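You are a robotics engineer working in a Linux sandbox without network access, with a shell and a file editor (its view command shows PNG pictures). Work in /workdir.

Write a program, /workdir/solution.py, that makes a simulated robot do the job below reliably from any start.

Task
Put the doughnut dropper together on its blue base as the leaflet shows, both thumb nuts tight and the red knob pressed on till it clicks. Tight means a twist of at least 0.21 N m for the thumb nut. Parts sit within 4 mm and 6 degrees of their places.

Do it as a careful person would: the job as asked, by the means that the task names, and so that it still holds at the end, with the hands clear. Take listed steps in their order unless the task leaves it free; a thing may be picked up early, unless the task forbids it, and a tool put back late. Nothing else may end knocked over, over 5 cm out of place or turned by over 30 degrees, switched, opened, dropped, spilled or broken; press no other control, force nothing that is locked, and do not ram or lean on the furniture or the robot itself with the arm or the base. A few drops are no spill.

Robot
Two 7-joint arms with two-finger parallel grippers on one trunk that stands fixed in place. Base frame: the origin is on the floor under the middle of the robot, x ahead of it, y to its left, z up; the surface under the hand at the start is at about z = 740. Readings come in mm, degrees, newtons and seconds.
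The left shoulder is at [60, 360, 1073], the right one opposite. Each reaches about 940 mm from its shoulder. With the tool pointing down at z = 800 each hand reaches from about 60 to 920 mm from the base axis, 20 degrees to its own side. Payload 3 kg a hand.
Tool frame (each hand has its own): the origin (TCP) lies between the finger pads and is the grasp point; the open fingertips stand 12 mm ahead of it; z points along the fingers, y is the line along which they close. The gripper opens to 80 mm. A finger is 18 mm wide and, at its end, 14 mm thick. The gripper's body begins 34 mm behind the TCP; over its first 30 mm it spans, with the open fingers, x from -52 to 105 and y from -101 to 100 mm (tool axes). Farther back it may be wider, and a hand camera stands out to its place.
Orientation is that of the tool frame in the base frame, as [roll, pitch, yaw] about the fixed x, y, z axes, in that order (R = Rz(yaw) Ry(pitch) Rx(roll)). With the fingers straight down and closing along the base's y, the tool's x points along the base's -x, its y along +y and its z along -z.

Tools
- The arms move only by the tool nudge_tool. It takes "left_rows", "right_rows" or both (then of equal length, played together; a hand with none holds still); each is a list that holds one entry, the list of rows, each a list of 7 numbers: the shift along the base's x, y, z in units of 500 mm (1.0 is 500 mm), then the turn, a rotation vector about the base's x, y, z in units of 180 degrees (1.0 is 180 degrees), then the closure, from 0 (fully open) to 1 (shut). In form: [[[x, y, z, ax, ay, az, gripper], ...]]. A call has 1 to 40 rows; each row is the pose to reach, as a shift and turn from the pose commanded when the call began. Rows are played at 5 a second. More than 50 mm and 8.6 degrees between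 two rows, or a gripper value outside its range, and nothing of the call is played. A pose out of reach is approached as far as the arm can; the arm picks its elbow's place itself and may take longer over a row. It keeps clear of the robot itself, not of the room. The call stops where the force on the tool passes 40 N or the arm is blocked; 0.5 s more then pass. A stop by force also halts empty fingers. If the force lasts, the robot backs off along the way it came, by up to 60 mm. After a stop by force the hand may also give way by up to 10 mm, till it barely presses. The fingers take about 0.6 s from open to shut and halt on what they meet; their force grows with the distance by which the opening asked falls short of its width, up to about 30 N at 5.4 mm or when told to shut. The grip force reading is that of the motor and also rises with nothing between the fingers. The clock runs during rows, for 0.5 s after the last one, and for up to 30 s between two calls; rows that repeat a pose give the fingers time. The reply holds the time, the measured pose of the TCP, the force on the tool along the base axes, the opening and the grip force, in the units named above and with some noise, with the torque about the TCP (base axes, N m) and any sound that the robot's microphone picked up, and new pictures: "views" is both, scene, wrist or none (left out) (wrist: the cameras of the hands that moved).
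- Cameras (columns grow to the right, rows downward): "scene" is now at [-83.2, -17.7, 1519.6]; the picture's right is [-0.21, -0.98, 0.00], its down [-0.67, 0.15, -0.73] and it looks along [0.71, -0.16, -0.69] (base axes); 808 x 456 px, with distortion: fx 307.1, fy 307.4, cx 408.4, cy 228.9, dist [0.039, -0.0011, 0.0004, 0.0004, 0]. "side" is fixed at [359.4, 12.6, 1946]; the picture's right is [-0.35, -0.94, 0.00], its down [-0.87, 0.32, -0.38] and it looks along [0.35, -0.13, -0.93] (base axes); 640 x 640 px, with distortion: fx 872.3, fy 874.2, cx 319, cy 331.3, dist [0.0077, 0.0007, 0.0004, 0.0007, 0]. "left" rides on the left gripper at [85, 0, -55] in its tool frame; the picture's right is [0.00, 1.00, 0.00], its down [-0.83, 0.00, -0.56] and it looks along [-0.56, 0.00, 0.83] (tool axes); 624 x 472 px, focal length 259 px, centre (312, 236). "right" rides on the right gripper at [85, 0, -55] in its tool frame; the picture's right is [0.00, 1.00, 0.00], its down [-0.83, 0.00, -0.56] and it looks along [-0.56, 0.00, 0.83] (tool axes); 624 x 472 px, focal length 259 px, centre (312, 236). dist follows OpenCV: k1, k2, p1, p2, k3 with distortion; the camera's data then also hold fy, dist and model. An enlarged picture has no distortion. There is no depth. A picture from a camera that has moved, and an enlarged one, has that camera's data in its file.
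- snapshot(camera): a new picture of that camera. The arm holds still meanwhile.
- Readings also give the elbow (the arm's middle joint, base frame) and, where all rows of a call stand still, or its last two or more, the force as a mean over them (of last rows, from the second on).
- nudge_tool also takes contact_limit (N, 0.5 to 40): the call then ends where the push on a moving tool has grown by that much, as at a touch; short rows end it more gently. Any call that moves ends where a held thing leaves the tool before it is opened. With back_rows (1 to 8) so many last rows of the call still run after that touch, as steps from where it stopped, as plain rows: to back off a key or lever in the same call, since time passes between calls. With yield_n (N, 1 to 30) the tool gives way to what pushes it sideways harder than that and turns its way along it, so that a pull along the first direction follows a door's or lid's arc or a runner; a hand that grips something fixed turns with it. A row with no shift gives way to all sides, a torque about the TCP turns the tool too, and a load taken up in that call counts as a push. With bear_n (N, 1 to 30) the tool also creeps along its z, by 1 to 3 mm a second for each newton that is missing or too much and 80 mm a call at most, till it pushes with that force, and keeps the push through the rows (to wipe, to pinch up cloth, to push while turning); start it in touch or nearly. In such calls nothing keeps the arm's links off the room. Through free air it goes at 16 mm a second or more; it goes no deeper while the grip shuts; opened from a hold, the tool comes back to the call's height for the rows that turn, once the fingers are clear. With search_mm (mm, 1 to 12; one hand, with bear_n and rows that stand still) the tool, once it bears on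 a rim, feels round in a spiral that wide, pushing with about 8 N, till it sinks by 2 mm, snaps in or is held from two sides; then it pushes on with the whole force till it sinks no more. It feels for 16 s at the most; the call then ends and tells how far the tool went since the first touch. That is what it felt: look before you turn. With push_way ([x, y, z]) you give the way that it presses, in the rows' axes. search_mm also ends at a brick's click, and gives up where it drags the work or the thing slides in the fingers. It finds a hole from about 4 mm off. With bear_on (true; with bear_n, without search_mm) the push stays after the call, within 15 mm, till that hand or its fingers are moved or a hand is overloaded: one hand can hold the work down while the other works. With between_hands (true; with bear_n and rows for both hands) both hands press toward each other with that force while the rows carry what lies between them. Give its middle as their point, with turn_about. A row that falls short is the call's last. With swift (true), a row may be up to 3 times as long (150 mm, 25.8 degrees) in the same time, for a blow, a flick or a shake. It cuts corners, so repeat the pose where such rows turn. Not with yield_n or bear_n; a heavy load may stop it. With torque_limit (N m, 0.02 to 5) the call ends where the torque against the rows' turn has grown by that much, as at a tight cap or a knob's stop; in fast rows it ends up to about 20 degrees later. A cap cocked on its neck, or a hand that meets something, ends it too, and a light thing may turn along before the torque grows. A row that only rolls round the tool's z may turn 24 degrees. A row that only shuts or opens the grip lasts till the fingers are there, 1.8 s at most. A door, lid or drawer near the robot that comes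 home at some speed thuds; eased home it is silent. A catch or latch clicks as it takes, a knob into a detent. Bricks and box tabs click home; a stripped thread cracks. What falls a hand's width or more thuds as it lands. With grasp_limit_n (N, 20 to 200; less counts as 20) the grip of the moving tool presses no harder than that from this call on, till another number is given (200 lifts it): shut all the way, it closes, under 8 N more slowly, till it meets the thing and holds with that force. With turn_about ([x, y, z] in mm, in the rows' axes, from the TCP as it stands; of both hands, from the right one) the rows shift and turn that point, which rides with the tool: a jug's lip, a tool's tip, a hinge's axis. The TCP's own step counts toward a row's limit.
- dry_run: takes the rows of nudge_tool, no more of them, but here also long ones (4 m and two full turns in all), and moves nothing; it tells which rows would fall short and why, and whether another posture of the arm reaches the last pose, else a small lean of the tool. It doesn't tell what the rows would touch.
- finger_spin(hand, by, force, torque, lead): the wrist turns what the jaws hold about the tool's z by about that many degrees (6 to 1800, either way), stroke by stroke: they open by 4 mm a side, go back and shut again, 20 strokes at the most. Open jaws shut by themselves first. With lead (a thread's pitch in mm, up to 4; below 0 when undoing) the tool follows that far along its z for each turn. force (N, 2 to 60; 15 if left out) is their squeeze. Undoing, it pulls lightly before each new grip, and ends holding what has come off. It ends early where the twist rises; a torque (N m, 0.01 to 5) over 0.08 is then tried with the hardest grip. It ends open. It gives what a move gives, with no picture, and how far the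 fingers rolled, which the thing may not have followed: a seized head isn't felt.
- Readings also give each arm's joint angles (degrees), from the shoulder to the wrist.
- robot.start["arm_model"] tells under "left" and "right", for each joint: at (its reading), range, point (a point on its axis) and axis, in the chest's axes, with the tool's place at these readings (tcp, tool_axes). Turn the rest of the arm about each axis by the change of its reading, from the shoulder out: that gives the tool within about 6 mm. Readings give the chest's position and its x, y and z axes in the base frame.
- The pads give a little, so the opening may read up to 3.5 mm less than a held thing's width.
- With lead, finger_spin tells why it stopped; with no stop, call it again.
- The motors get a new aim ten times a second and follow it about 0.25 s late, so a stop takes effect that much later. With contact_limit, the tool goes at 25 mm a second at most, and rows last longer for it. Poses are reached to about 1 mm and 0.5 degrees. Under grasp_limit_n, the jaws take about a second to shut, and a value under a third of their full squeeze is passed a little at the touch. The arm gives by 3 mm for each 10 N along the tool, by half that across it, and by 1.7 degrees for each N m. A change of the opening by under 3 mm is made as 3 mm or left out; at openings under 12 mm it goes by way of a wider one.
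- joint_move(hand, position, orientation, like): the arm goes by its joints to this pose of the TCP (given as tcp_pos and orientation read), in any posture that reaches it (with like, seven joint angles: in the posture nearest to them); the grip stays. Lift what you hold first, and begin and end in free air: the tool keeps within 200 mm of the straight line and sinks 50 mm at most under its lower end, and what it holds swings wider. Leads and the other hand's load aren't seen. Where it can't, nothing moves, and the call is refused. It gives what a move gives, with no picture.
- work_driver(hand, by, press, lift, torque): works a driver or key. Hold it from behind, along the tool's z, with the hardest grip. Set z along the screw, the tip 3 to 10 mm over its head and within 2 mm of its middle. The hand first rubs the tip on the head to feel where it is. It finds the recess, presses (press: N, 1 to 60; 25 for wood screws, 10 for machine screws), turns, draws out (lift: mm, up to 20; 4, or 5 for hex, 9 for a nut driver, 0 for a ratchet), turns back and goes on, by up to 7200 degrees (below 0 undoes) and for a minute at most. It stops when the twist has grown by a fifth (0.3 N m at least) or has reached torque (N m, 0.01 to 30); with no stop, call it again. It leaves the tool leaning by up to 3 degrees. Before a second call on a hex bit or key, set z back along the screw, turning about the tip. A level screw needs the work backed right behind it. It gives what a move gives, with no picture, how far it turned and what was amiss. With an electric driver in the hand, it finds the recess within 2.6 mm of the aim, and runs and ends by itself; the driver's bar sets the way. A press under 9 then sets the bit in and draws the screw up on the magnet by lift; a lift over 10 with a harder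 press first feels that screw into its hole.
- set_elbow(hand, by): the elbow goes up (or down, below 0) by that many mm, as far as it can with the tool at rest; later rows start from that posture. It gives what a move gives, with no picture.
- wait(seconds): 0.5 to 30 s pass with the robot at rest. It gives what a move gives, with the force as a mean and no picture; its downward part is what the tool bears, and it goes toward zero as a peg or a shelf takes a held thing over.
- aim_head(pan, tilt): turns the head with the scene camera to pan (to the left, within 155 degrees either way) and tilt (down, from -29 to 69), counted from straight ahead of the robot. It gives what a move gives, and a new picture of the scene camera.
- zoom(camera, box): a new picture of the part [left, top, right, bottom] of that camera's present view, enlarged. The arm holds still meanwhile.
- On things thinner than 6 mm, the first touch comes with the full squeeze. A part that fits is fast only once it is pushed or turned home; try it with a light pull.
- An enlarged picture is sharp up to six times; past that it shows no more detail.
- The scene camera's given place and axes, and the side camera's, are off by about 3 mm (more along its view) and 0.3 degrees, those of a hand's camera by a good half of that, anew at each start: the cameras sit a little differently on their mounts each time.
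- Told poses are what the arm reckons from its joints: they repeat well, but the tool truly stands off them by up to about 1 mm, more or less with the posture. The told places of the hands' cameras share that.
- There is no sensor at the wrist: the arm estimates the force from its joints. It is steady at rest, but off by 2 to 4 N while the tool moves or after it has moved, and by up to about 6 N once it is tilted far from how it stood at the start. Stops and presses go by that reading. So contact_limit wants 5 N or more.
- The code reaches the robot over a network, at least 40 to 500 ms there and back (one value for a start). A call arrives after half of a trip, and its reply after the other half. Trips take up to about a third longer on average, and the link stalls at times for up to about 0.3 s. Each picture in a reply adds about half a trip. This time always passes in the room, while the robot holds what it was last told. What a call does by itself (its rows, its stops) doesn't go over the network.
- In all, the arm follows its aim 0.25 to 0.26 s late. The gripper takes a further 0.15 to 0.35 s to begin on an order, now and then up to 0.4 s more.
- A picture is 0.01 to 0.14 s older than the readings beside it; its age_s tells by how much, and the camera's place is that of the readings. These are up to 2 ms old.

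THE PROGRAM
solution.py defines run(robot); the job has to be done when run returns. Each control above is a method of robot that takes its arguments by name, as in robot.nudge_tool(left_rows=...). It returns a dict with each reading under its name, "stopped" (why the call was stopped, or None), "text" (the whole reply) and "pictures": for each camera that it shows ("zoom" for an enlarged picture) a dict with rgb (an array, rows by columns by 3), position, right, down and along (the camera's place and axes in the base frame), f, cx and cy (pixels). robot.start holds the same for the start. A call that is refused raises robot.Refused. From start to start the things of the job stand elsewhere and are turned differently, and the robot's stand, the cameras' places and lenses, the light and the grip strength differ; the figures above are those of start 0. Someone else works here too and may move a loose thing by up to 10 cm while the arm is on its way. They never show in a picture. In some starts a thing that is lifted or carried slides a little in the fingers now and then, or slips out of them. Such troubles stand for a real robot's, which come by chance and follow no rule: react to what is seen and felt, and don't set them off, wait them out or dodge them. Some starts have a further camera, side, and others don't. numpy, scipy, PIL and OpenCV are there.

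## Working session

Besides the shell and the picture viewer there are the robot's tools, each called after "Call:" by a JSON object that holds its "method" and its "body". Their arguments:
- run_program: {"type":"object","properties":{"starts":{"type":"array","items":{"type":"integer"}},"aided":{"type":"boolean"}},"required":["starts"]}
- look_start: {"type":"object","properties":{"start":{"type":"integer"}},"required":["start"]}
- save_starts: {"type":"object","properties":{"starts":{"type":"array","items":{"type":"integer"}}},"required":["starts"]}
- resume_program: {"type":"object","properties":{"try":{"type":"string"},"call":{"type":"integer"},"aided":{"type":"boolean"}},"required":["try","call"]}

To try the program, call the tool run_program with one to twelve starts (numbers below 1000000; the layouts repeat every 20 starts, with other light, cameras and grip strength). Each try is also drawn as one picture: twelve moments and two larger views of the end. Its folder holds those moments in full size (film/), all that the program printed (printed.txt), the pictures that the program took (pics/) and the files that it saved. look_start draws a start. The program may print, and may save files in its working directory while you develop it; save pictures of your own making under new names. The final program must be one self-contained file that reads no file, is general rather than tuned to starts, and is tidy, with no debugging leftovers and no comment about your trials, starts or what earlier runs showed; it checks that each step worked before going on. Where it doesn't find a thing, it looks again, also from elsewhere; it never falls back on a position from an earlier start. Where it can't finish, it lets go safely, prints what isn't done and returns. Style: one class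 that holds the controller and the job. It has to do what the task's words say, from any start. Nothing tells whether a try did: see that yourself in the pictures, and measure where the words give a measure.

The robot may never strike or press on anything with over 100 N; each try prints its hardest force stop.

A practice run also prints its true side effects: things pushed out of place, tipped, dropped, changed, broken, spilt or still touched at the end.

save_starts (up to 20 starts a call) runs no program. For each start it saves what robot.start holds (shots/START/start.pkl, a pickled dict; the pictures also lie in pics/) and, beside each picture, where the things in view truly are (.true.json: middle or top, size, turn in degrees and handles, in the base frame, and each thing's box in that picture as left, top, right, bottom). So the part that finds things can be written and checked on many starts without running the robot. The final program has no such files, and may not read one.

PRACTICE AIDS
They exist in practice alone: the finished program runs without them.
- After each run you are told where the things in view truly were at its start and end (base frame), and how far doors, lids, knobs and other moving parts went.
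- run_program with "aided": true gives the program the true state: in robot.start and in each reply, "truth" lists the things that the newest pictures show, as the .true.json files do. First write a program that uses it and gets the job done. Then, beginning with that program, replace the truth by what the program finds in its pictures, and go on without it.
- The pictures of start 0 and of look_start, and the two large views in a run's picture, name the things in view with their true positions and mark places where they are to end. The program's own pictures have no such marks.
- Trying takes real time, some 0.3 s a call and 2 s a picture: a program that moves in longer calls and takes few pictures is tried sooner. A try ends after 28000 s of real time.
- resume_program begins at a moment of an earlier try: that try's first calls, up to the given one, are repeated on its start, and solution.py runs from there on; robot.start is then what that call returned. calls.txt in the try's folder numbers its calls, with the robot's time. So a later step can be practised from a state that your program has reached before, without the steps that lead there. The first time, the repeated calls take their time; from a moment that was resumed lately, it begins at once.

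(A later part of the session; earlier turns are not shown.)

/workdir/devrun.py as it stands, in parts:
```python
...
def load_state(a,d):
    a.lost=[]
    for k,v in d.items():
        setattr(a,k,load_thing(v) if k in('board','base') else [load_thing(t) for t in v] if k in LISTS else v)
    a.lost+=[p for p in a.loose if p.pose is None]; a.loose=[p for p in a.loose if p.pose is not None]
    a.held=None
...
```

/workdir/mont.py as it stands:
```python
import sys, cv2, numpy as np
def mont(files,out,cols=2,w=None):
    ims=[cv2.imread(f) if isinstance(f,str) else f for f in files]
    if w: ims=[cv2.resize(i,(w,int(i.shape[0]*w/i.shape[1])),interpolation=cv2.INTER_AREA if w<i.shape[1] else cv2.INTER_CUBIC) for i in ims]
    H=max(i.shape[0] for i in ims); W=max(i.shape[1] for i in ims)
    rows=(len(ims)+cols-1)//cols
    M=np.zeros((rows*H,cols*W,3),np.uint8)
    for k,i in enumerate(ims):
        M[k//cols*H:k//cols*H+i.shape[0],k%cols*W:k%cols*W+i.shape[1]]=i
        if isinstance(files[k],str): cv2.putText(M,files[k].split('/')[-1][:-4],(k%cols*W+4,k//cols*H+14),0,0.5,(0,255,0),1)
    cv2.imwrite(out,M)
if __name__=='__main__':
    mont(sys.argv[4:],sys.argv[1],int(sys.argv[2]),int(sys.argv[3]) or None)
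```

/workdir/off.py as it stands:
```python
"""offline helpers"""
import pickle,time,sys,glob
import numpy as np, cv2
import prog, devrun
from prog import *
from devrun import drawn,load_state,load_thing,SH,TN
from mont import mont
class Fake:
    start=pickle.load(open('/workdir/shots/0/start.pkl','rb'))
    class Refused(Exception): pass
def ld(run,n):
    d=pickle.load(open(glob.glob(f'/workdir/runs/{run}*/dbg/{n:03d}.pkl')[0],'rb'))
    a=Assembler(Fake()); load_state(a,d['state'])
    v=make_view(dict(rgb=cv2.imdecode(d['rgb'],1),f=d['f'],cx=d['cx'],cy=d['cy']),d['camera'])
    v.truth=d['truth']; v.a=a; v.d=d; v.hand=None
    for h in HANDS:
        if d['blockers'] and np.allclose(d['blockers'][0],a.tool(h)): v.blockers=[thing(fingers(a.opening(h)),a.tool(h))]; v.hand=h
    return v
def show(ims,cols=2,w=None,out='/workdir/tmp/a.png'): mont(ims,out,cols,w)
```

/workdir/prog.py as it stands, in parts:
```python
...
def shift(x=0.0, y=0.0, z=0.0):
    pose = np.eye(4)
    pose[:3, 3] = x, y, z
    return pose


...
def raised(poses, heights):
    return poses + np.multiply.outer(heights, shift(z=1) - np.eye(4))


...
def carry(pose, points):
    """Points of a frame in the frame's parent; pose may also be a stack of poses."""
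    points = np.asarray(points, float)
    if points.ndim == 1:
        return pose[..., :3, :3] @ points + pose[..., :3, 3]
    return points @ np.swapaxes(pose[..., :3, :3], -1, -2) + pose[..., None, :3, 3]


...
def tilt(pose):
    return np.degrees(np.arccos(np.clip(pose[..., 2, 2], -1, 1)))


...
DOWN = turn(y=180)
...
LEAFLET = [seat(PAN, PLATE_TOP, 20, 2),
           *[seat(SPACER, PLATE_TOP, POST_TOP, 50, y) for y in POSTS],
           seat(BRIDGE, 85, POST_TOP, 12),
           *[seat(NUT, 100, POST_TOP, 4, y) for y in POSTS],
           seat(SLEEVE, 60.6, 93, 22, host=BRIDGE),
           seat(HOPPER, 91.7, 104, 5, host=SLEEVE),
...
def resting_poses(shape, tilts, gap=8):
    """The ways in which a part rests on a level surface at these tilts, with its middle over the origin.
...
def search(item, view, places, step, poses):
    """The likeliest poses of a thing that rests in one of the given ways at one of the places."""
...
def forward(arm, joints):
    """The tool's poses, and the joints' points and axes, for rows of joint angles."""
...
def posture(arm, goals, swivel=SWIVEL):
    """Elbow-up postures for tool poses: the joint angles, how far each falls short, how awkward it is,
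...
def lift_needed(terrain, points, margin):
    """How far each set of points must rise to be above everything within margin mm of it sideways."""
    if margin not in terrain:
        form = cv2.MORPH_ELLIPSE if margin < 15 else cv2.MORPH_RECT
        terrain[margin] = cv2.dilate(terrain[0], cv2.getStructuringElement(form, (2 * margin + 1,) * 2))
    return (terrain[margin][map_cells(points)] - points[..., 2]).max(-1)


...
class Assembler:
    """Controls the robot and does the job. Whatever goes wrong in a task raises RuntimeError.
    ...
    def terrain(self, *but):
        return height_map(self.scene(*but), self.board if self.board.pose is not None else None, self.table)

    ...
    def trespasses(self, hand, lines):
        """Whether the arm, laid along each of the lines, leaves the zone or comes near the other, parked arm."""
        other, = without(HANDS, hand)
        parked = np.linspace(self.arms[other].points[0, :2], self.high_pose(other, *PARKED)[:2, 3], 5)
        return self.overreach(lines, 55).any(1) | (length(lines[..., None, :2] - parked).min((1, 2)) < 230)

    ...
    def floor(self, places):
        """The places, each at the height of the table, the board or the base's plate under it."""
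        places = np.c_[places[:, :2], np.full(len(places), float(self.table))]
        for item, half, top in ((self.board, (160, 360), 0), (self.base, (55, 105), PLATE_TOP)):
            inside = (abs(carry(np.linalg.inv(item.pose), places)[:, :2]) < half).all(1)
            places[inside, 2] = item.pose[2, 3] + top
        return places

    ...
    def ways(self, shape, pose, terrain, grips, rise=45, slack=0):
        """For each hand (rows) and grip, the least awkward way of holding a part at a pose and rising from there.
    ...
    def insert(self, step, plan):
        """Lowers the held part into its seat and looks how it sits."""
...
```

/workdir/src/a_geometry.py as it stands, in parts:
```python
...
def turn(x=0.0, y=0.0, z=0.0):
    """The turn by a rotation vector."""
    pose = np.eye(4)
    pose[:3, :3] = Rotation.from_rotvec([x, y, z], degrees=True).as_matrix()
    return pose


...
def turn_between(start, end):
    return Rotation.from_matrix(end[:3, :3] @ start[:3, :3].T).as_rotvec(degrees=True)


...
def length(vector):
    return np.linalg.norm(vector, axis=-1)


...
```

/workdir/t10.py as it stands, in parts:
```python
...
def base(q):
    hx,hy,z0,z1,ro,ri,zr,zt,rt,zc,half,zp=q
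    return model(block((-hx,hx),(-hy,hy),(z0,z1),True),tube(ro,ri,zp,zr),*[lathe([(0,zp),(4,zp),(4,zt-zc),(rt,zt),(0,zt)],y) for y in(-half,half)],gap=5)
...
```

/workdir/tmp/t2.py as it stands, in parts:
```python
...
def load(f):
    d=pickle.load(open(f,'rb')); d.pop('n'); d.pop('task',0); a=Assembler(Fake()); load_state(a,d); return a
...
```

```bash
cd /workdir; cat > tmp/t13.py <<'E'
import sys; sys.path.insert(0,'/workdir')
from off import *
import prog
np.set_printoptions(precision=1,suppress=True,linewidth=200)
states={}
for f in sorted(glob.glob('runs/049_start153/dbg/*.st')):
    d=pickle.load(open(f,'rb')); d.pop('n'); d.pop('task')
    a=Assembler(Fake()); load_state(a,d)
    if a.base.pose is not None: states.setdefault(len(a.base.riders),a)
def variant(mode):
    def arm_costs(self, hand, tools, rises, terrain):
        low, high = (posture(self.arms[hand], poses) for poses in (tools, raised(tools, rises)))
        if mode=='now': b=lift_needed(terrain, low.line, 55) > -55
        elif mode=='none': b=np.zeros(len(tools),bool)
        elif mode=='round': b=(lift_needed(terrain, low.line, 30) > -55)|(lift_needed(terrain, low.line, 50) > -25)
        blocked = b | self.trespasses(hand, low.line)
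        return np.where(blocked | (np.maximum(low.short, high.short) > 1), np.inf, np.maximum(low.strain, high.strain))
    return arm_costs
for k in map(int,sys.argv[1:]):
    a=states[k]; shape=LEAFLET[k].shape; part=[p for p in a.loose if p.shape is shape][0]
    ter=a.terrain(part)
    rests=resting_poses(shape,shape.tilts,20); rng=np.random.default_rng(1); n=0; res={}
    byt={}
    for r in rests: byt.setdefault(round(tilt(r)),[]).append(r)
    while n<20:
        p=a.floor(carry(a.base.pose,[[rng.uniform(60,130)*np.sign(a.base.pose[0,0]),rng.uniform(-120,120),0]]))[0]
        c=list(byt.values())[rng.integers(len(byt))]
        pose=shift(*p)@c[rng.integers(len(c))]
        if lift_needed(ter,carry(pose,shape.skin),1)>2: continue
        n+=1
        for m in ('now','round','none'):
            Assembler.arm_costs=variant(m); res.setdefault(m,[]).append(a.ways(shape,pose,ter,shape.grips).costs.min()<np.inf)
    print(shape.name,{m:int(sum(v)) for m,v in res.items()})
E
(OMP_NUM_THREADS=1 timeout 280 python3 tmp/t13.py 2 6 > tmp/o1.txt 2>&1 &  OMP_NUM_THREADS=1 timeout 280 python3 tmp/t13.py 5 7 > tmp/o2.txt 2>&1; wait); cat tmp/o1.txt tmp/o2.txt
```

```text
spacer tube {'now': 13, 'round': 13, 'none': 13}
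forming sleeve {'now': 7, 'round': 8, 'none': 8}
thumb nut {'now': 2, 'round': 4, 'none': 5}
batter hopper {'now': 17, 'round': 17, 'none': 17}
```

```bash
cd /workdir; cat > tmp/t14.py <<'E'
import sys; sys.path.insert(0,'/workdir')
from off import *
np.set_printoptions(precision=0,suppress=True,linewidth=200)
a=Assembler(Fake()); arm=a.arms['right']
def sim(q,path,pull=0.0):
    q=np.array(q,float); out=[]
    for goal in path:
        for it in range(6):
            T,P,A=(x[0] for x in forward(arm,q[None]))
            e=np.r_[goal[:3,3]-T[:3,3],400*np.radians(turn_between(T,goal))]/(6-it)
            J=np.c_[np.cross(A,T[:3,3]-P),400*A].T
            Ji=np.linalg.pinv(J); N=np.eye(7)-Ji@J
            rest=np.zeros(7); rest[2]=-np.radians(q[2])
            q=q+np.degrees(Ji@e+pull*N@rest)
        out.append(np.r_[q,forward(arm,q[None])[1][0,3]])
    return np.array(out)
def route(T0,T1,bend):
    ends=np.array([T0,T1]); j=posture(arm,ends).joints
    count=int(max(length((T1-T0)[:3,3])/28,abs(j[1]-j[0]).max()/7))+2
    s=np.linspace(*j,count)
    s[:,5]+=max(bend-j[:,5].mean(),0)*min(abs(j[1,4]-j[0,4])/90,1)*np.sin(np.linspace(0,np.pi,count))
    p=forward(arm,s)[0]; p[[0,-1]]=ends; p[:,:3,3]=np.linspace(*ends[:,:3,3],count); return p,j
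import re
def q_at(run,n):
    l=[l for l in open(f'runs/{run}/out.txt') if l.startswith(f'[{n}]') and ' q [' in l][0]
    return np.array(re.search(r' q \[([^\]]*)\]',l)[1].split(),float)
def tool(yaw,zy,tl,pos):
    best=None
    for b in range(0,360,1):
        T=shift(*pos)@turn(*(tl*np.array([np.cos(np.radians(b)),np.sin(np.radians(b)),0])))@turn(z=0)@DOWN
    return T
F=lambda q:forward(arm,np.array([q],float))[0][0]
cases={'146':(q_at('049_start146',113),F([-34,41,54,120,78,-1,-131]),(658,-202,853)),
 '132':(q_at('046_start132',208),F([-27,36,37,117,60,31,-126]),(665,-206,857)),
 '142':(q_at('047_start142',461),F([-37,32,48,127,53,11,-106]),(650,-245,872))}
for k,(q,T1,pos) in cases.items():
    T0=F(q)
    for pull in (0,0.02):
      for bend in (0,60,75,90):
        p,j=route(T0,T1,bend); r=sim(q,p[1:],pull)
        print(k,pull,bend,j[:,4:6].ravel(),'min elbow y',r[:,8].min().round(),'end',r[-1,:7], *(r[5::6,2] if bend==0 else []))
E
python3 tmp/t14.py 2>&1 | sed 's/np.float64//g' | cut -c1-200
```

```text
146 0 0 [-99.  21. 102.  30.] min elbow y -482.0 end [-42.  47.  60. 127.  38.  -8. -98.] -10.57433923359734 0.6387620854389834 13.088462270371096 33.12992519594327
146 0 60 [-99.  21. 102.  30.] min elbow y -367.0 end [ -12.   30.   28.  119.   93.   14. -135.]
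146 0 75 [-99.  21. 102.  30.] min elbow y -363.0 end [  -6.   28.   22.  119.   94.   16. -134.]
146 0 90 [-99.  21. 102.  30.] min elbow y -529.0 end [ 140.  314. -480.  483. 1141. -366. -478.]
146 0.02 0 [-99.  21. 102.  30.] min elbow y -476.0 end [ -41.   47.   60.  125.   50.   -8. -108.] -6.983462361808009 3.842438038553303 14.16883829801044 31.225900726380665
146 0.02 60 [-99.  21. 102.  30.] min elbow y -361.0 end [  -6.   28.   22.  119.   95.   16. -134.]
146 0.02 75 [-99.  21. 102.  30.] min elbow y -363.0 end [  -3.   28.   18.  119.   95.   18. -134.]
146 0.02 90 [-99.  21. 102.  30.] min elbow y -422.0 end [-179.  -58.   17.  285.  226.  381.  -89.]
132 0 0 [-54.  40.  84.  52.] min elbow y -456.0 end [ -36.   40.   46.  118.   51.   26. -121.] 8.967900258251541 18.941347144658515 36.51734995111867
132 0 60 [-54.  40.  84.  52.] min elbow y -430.0 end [ -29.   37.   39.  117.   58.   30. -125.]
132 0 75 [-54.  40.  84.  52.] min elbow y -415.0 end [ -24.   35.   34.  117.   62.   32. -127.]
132 0 90 [-54.  40.  84.  52.] min elbow y -360.0 end [  -4.   30.   11.  116.   74.   42. -132.]
132 0.02 0 [-54.  40.  84.  52.] min elbow y -404.0 end [ -21.   34.   30.  116.   65.   34. -128.] 7.8334152934630845 14.665610907003 25.346558445381795
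132 0.02 60 [-54.  40.  84.  52.] min elbow y -388.0 end [ -15.   32.   24.  116.   68.   37. -130.]
132 0.02 75 [-54.  40.  84.  52.] min elbow y -379.0 end [ -12.   32.   20.  116.   70.   39. -130.]
132 0.02 90 [-54.  40.  84.  52.] min elbow y -289.0 end [ 15. 138.  23. -68.  34.  95. -72.]
142 0 0 [-102.   18.   85.   34.] min elbow y -451.0 end [ -40.   34.   51.  128.   48.    9. -103.] -3.6594502405866893 4.752246017239458 15.641671749097767 34.59155650538674
142 0 60 [-102.   18.   85.   34.] min elbow y -379.0 end [ -15.   25.   25.  125.   71.   21. -117.]
142 0 75 [-102.   18.   85.   34.] min elbow y -374.0 end [ -11.   24.   21.  124.   73.   23. -118.]
142 0 90 [-102.   18.   85.   34.] min elbow y -309.0 end [ 21. 141.  29. -78.  17.  93. -57.]
142 0.02 0 [-102.   18.   85.   34.] min elbow y -410.0 end [ -28.   28.   38.  126.   64.   16. -113.] -1.9667152490348865 5.693593533951219 14.243014734496551 28.38009784650825
142 0.02 60 [-102.   18.   85.   34.] min elbow y -366.0 end [  -8.   24.   17.  124.   75.   24. -118.]
142 0.02 75 [-102.   18.   85.   34.] min elbow y -367.0 end [  -5.   23.   15.  124.   76.   25. -118.]
142 0.02 90 [-102.   18.   85.   34.] min elbow y -359.0 end [   1.   23.    8.  124.   78.   27. -119.]
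```

```bash
cd /workdir; wc -l src/*.py; cat src/d_arm.py
```

```text
  207 src/a_geometry.py
  160 src/b_kit.py
  276 src/c_vision.py
  107 src/d_arm.py
 1041 src/e_job.py
 1791 total


# ------------------------------------------------------------------------------------------ arm

SWIVEL = -15   # the third joint's angle at work, which keeps the elbow in and off walls beside the robot


def arm_model(start, hand):
    """An arm's joints in the room's frame."""
    told = start["arm_model"][hand]
    chest = shift(*start["chest position"])
    chest[:3, :3] = np.transpose(start["chest axes"])
    tool = shift(*told["tcp"])
    tool[:3, :3] = Rotation.from_matrix(np.transpose(told["tool_axes"])).as_matrix()
    axes = np.array(told["axis"]) @ chest[:3, :3].T
    return Record(at=np.array(told["at"]), limits=np.array(told["range"]), points=carry(chest, told["point"]),
                  axes=axes / length(axes)[:, None], tool=chest @ tool)


def forward(arm, joints):
    """The tool's poses, and the joints' points and axes, for rows of joint angles."""
    frames = np.tile(np.eye(4), (len(joints), 1, 1))
    points, axes = [], []
    for point, axis, angles in zip(arm.points, arm.axes, np.radians(joints - arm.at).T[..., None, None]):
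        points.append(carry(frames, point))
        axes.append(frames[:, :3, :3] @ axis)
        hinge = np.zeros((4, 4))
        hinge[:3] = np.cross(axis, np.vstack([np.eye(3), -point])).T
        frames = frames @ (np.eye(4) + np.sin(angles) * hinge + (1 - np.cos(angles)) * (hinge @ hinge))
    return frames @ arm.tool, np.stack(points, 1), np.stack(axes, 1)


def posture(arm, goals, swivel=SWIVEL):
    """Elbow-up postures for tool poses: the joint angles, how far each falls short, how awkward it is,
    points along the middle of the arm, and the place behind the tool toward which the elbow will drift."""
    low, high = arm.limits[:, 0] + 14.0, arm.limits[:, 1] - 14.0
    low[2:6], high[2], high[4] = (swivel, 42, -115, 15), swivel, 115
    reach = goals[:, :3, 3] - arm.points[0]
    bearing = np.degrees(np.arctan2(reach[:, 1], reach[:, 0]))
    joints = np.tile([0, 30, 0, 90, 0, 60, 0.0], (len(goals), 1))
    joints[:, 0] = bearing
    joints[:, 6] = bearing - np.degrees(np.arctan2(goals[:, 1, 1], goals[:, 0, 1])) + 90
    joints[:, [0, 6]] *= np.sign(arm.axes[0, 2])
    middle = (low[6] + high[6]) / 2
    step = np.zeros_like(joints)
    for _ in range(25):
        joints = joints + np.degrees(step * np.minimum(1, 0.4 / (abs(step).max(1, keepdims=True) + 1e-9)))
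        joints[:, 6] = (joints[:, 6] - middle + 180) % 360 + middle - 180
        joints[:, :6] = np.clip(joints[:, :6], low[:6], high[:6])
        tools, points, axes = forward(arm, joints)
        twist = Rotation.from_matrix(goals[:, :3, :3] @ tools[:, :3, :3].transpose(0, 2, 1)).as_rotvec()
        error = np.c_[goals[:, :3, 3] - tools[:, :3, 3], 400 * twist]
        slopes = np.concatenate([np.cross(axes, tools[:, None, :3, 3] - points), 400 * axes], 2)
        urge = (slopes @ error[..., None])[..., 0]
        slopes[:, :6][(((joints <= low) & (urge <= 0)) | ((joints >= high) & (urge >= 0)))[:, :6]] = 0
        step = np.linalg.solve(slopes @ slopes.transpose(0, 2, 1) + 200 * np.eye(7), slopes @ error[..., None])[..., 0]
    spare = np.minimum(joints - low, high - joints)[:, 3:]
    strain = (np.maximum(1 - spare / 25, 0) ** 2).sum(1) + abs(joints[:, 6] - middle / 2) / 600
    strain[spare[:, 3] < 0] = np.inf
    wrist, elbow = points[:, 4], points[:, 3]
    line = [carry(goals, (0, 0, -back)) for back in (140, 180, 220)] + list(np.linspace(wrist, elbow, 8))
    return Record(joints=joints, short=length(error), strain=strain, line=np.stack(line, 1),
                  elbow=elbow - 130 * goals[:, :3, 2])


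def within_reach(arm, goals):
    """The poses, each drawn toward the shoulder as far as that helps to reach it."""
    short = posture(arm, goals).short
    for _ in range(4):
        if short.max() < 1:
            break
        inward, nearer = (arm.points[0] - goals[:, :3, 3]) * [1, 1, 0], goals.copy()
        nearer[:, :3, 3] += inward * ((1.2 * short + 1) / length(inward))[:, None]
        left = posture(arm, nearer).short
        helps = (short >= 1) & (left < 0.8 * short)
        goals, short = np.where(helps[:, None, None], nearer, goals), np.where(helps, left, short)
    return goals


# ------------------------------------------------------------------------------------ clearance

MAP_CORNER, MAP_SIZE = np.array([200, -800]), np.array([1000, 1600])


def height_map(items, board, table):
    """The highest point over each square millimetre."""
    top = np.full(MAP_SIZE, table, np.float32)
    if board is not None:
        corners = carry(board.pose, box_around(board.shape.skin, 0))[:, :2] - MAP_CORNER
        cv2.fillConvexPoly(top, cv2.convexHull(corners[:, ::-1].astype(np.int32)), float(board.pose[2, 3]))
    for item in pieces(items):
        points = carry(item.pose, item.shape.skin)
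        np.maximum.at(top, map_cells(points), points[:, 2].astype(np.float32))
    return {0: top}


def map_cells(points):
    cells = np.clip(points[..., :2] - MAP_CORNER, 0, MAP_SIZE - 1).astype(int)
    return cells[..., 0], cells[..., 1]


def lift_needed(terrain, points, margin):
    """How far each set of points must rise to be above everything within margin mm of it sideways."""
    if margin not in terrain:
        form = cv2.MORPH_ELLIPSE if margin < 15 else cv2.MORPH_RECT
        terrain[margin] = cv2.dilate(terrain[0], cv2.getStructuringElement(form, (2 * margin + 1,) * 2))
    return (terrain[margin][map_cells(points)] - points[..., 2]).max(-1)
```

```bash
cd /workdir; cat src/b_kit.py; cat ed.py build.sh
```

```text
# ----------------------------------------------------------------------------------------- hand

DOWN = turn(y=180)
UP = np.array([0, 0, 1.0])
HANDS = ("right", "left")
CAMERA_MOUNT = shift(85, 0, -55) @ turn(y=-34.2) @ turn(z=90)
BODY = model(block((-22, 22), (-102, 102), (-60, -34)), block((-30, 30), (-104, 104), (-115, -60)),
             block((-52, -22), (-16, 16), (-82, -45)), block((30, 72), (-6, 6), (-98, -72)),
             block((72, 108), (-14, 14), (-85, -66)), block((78, 96), (-14, 14), (-66, -50)), gap=10)
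BODY_CORNERS = model(*BODY.solids, gap=300).skin
BACK = shift(z=-25)   # the last stretch to a grip goes along the fingers


@cache
def fingers(opening):
    """The two fingers in the tool's frame."""
    steps = [(9, (0, 14.5), (-7, 12)), (10, (7, 20.5), (-15, -7)), (10.5, (11, 26.5), (-35, -15))]
    return model(*[block((-half, half), side * (opening / 2 + np.array(ys)), zs)
                   for half, ys, zs in steps for side in (-1, 1)], gap=5)


def pad_edges(opening):
    """The edges of the dark finger pads that a hand's own camera sees sharply."""
    corners = [((8.6, 1, 9.25), (8.6, 8, 9.25)), ((8.6, 9.63, 7.9), (8.6, 9.63, -4.1)),
               ((6, 8.6, -5.6), (-8, 8.4, -5.6)), ((-9.4, 1, -5.33), (-9.4, 7.5, -5.33))]
    return model(wires([(np.array(ends) + [0, opening / 2, 0]) * [1, side, 1] for ends in corners for side in (-1, 1)]))


def pinches(frames, width, aheads=(5, 8), cost=0.0, spare=14, pitches=range(-170, 181, 10)):
    """Grips that pinch the origin of one of the frames along its y, with the tool pitched about that line.

    The pinch lies by one of aheads in front of the TCP. Frames and aheads come in the order of preference."""
    return [Record(pose=frame @ DOWN @ turn(y=pitch) @ shift(z=-ahead), width=width, opening=min(width + spare, 80),
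                   cost=cost + 0.2 * min(choice, 3) + 0.3 * depth + abs(pitch) / 200)
            for choice, frame in enumerate(frames) for depth, ahead in enumerate(aheads) for pitch in pitches]


def across(*heights, bearings=(0,), y=0):
    """Frames for pinching a part across its axis."""
    return [shift(0, y, height) @ turn(z=bearing) for height in heights for bearing in bearings]


def end_pinches(height, radius=0):
    """Grips on a round part by its two ends, at that distance from its axis."""
    frames = [shift(radius, 0, height / 2) @ turn(y=90) @ turn(z=bearing) for bearing in (90, 270)]
    return pinches(frames, height, (4, 8), cost=2, pitches=[0])


def astride(radius, height, slope=0):
    """Frames for pinching a vessel's wall, with one finger inside."""
    return [shift(0, radius, height) @ turn(x=-slope) @ turn(z=bearing) for bearing in (0, 180)]


def suits(grip, skin):
    """Whether the hand can slide into the grip and shut without meeting the part's skin elsewhere."""
    points = carry(np.linalg.inv(grip.pose), skin)
    passing = np.vstack([points + UP * back for back in (0, 12, 25)])
    tests = (BODY, points, 4), (fingers(grip.width + 3), points, 0), (fingers(grip.opening), passing, 1)
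    return all(solid.depth(probes).max() < -margin for part, probes, margin in tests for solid in part.solids)


# ------------------------------------------------------------------------------------------ kit
# A part's frame has its origin in the middle of the foot and z up; long parts lie along y.

def kind(name, colour, solids, tilts=(0,), grips=(), is_round=True, reversible=False, holder=()):
    """A kind of part. It rests at one of the tilts. A reversible one works either way up."""
    shape = model(*solids, name=name, colour=colour, tilts=tilts, is_round=is_round, reversible=reversible,
                  holder=holder and model(*holder))
    skin = some(shape.skin, 2000)
    shape.grips = [grip for grip in grips if suits(grip, skin)]
    spins = [turn(z=angle) for angle in range(0, 360, 15 if is_round else 180)]
    flips = [np.eye(4)] + [turned(np.eye(4), (0, 180, 0), shape.middle)] * reversible
    shape.symmetries = np.array([flip @ spin for flip in flips for spin in spins])
    return shape


def peg(height):
    return [lathe([(0, 0), (3.5, 0), (3.5, height), (0, height)])]


TABLE_HEIGHT = 740
BOARD_THICKNESS = 12
PLATE_TOP = 15.4
POST_TOP = 111
POSTS = (-80, 80)
REST_HEIGHT = 14

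BOARD = kind("board", "wood", [block((-160, 160), (-360, 360), (-BOARD_THICKNESS, 0), rounded=True)], is_round=False)
BASE = kind("base", "blue",
            [block((-54.4, 54.4), (-104.6, 104.6), (3, 13.3), rounded=True), tube(42, 38.9, PLATE_TOP, 19.9)]
            + [lathe([(0, PLATE_TOP), (4, PLATE_TOP), (4, POST_TOP - 2.5), (3, POST_TOP), (0, POST_TOP)], y)
               for y in POSTS],
            is_round=False)
BASE.skin = np.vstack([BASE.skin, block((-53, 53), (-103, 103), (13.3, PLATE_TOP)).skin(1.5)])   # the plate's top
PAN = kind("drip pan", "pale", [lathe([(0, 0), (35.8, 0), (43.1, 23.8), (40, 23.8), (33, 2.6), (0, 2.6)])],
           tilts=(0, 180), grips=pinches(astride(39.5, 17.5, 17), 3.5, (4, 8), spare=19))
SPACER = kind("spacer tube", "black", [tube(11, 4.5, 0, 70)], tilts=(0, 90),
              grips=pinches(across(61, 48, 35), 22) + end_pinches(70), reversible=True, holder=peg(20))
BRIDGE = kind("bridge plate", "pale",
              [tube(35, 25.5, 0, 8)] + [block((-14, 14), (side * 28, side * 95), (0, 8)) for side in (-1, 1)],
              grips=pinches(across(4, 6, bearings=(90,)), 70, (3, 7.5))
              + pinches(across(4, 6, bearings=(90,), y=50) + across(6, bearings=(90,), y=-50), 28, (7.5,), cost=2)
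              + pinches([turn(z=90) @ frame for frame in astride(29.4, 6)], 11.2, (7.5,), cost=2),
              is_round=False, reversible=True,
              holder=[block((-22, 22), (y - 4, y + 4), (-REST_HEIGHT, 0)) for y in (-60, 60)])
NUT = kind("thumb nut", "gold", [lathe([(4.3, 0), (9.2, 0), (9.2, 4.8), (14, 4.8), (14, 16), (4.3, 16)])],
           tilts=(0, 46, 90, 180), holder=peg(10),
           grips=pinches(across(10, 13.5, 7), 28) + end_pinches(16))
SLEEVE = kind("forming sleeve", "pale",
              [lathe([(18, 0), (25, 0), (25, 32.3), (29.5, 32.3), (29.5, 43.2), (23.1, 43.2), (21.9, 41.3),
                      (21.9, 30.1), (18, 30.1)])],
              tilts=(0, 82, 180),
              grips=pinches(across(38, 41, 35), 59, (7.5, 3)) + pinches(across(18, 6), 50, (5,), cost=1)
              + end_pinches(43.2, 22))
HOPPER = kind("batter hopper", "pale",
              [lathe([(18, 0), (21, 0), (21, 12), (27, 12), (27, 20), (55, 66), (55, 87), (51, 87), (51, 67),
                      (18, 13)])],
              tilts=(0, 63, 180), holder=[tube(29, 22, 0, 8)],
              grips=pinches(astride(53, 77), 4, (4,), spare=20) + pinches(astride(53, 80), 4, (4,), cost=1, spare=20)
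              + pinches(across(15), 54, (7,), cost=1) + pinches(across(5), 42, (7,), cost=1))
PLUNGER = kind("plunger", "pale",
               [lathe([(0, 0), (17.5, 0), (17.5, 8), (4, 8), (4, 20), (17.5, 20), (17.5, 28), (4, 28), (4, 124),
                       (0, 124)]),
                lathe([(0, 124), (7.1, 124), (7.1, 159.3), (9.5, 159.3), (9.5, 163.3), (4, 163.3), (4, 174.6),
                       (0, 174.6)]),
                block((-7.4, 7.4), (-63, 63), (119.2, 124.2))]
               + [block((-7.4, 7.4), (side * 57, side * 63), (110, 119.2)) for side in (-1, 1)],
               tilts=(0, 93), is_round=False, holder=[tube(25, 18.5, 0, 30)],
               grips=[grip for bearing in range(0, 180, 30)
                      for grip in pinches(across(161.3, bearings=[bearing]), 19, (0, 8))]
               + pinches(across(143, 138), 14.2, cost=0.5) + pinches(across(70, 45, 100), 8, cost=1)
               + pinches(across(24), 35, cost=2)
               + pinches(across(121.7, bearings=(90, 270), y=48) + across(117, bearings=(90, 270), y=60), 14.8, cost=3))
LEANING_ROD = kind("plunger without its crossbar", "pale", PLUNGER.solids[:2], tilts=(20, 35, 50, 65, 80))
KNOB = kind("knob", "red", [lathe([(0, 12), (4, 12), (4, 0), (9, 0), (16, 12), (16, 22), (9, 28), (0, 28)])],
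            tilts=(0, 60, 90, 140, 180), holder=peg(10),
            grips=pinches(across(17, 20, 14), 32, (2, 5, 8)) + end_pinches(28))


def seat(shape, height, entry, slack, y=0, host=None):
    """A part's place on the base. Its foot comes to the height, and begins to engage at the entry. It may
    be let go up to slack above its place. It sits in the host, or else on the base itself."""
    return Record(shape=shape, height=height, entry=entry, slack=slack, y=y, host=host)


NUT_SEATED = 93
THREAD_PITCH = 1.25
NUT_TURNING = Record(pose=shift(z=17.5) @ DOWN, opening=46)
KNOB_TAKING = Record(pose=shift(z=19) @ DOWN, opening=50)
KNOB_PRESSING = Record(pose=shift(z=44) @ DOWN, opening=0)
LEAFLET = [seat(PAN, PLATE_TOP, 20, 2),
           *[seat(SPACER, PLATE_TOP, POST_TOP, 50, y) for y in POSTS],
           seat(BRIDGE, 85, POST_TOP, 12),
           *[seat(NUT, 100, POST_TOP, 4, y) for y in POSTS],
           seat(SLEEVE, 60.6, 93, 22, host=BRIDGE),
           seat(HOPPER, 91.7, 104, 5, host=SLEEVE),
           seat(PLUNGER, 59.3, 110, 4, host=HOPPER),
           seat(KNOB, 222.6, 234, 3, host=PLUNGER)]
def sub(f,a,b):
    f='/workdir/src/'+f; s=open(f).read(); assert s.count(a)==1,(f,a,s.count(a)); open(f,'w').write(s.replace(a,b))
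def method(name,new,f='e_job.py',indent='    '):
    """replace a def (with its body) by new text; new='' deletes"""
    import re
    f='/workdir/src/'+f; s=open(f).read()
    m=re.search(r'^'+indent+r'def '+name+r'\(.*?(?=^'+indent+r'(def |# ----|@)|^[^\s]|\Z)',s,re.S|re.M); assert m,name
    tail=m[0][len(m[0].rstrip('\n')):]
    open(f,'w').write(s[:m.start()]+(new.strip('\n')+tail if new else '')+s[m.end():])
def func(name,new,f): method(name,new,f,'')
cd /workdir; cat src/*.py > prog.py
```

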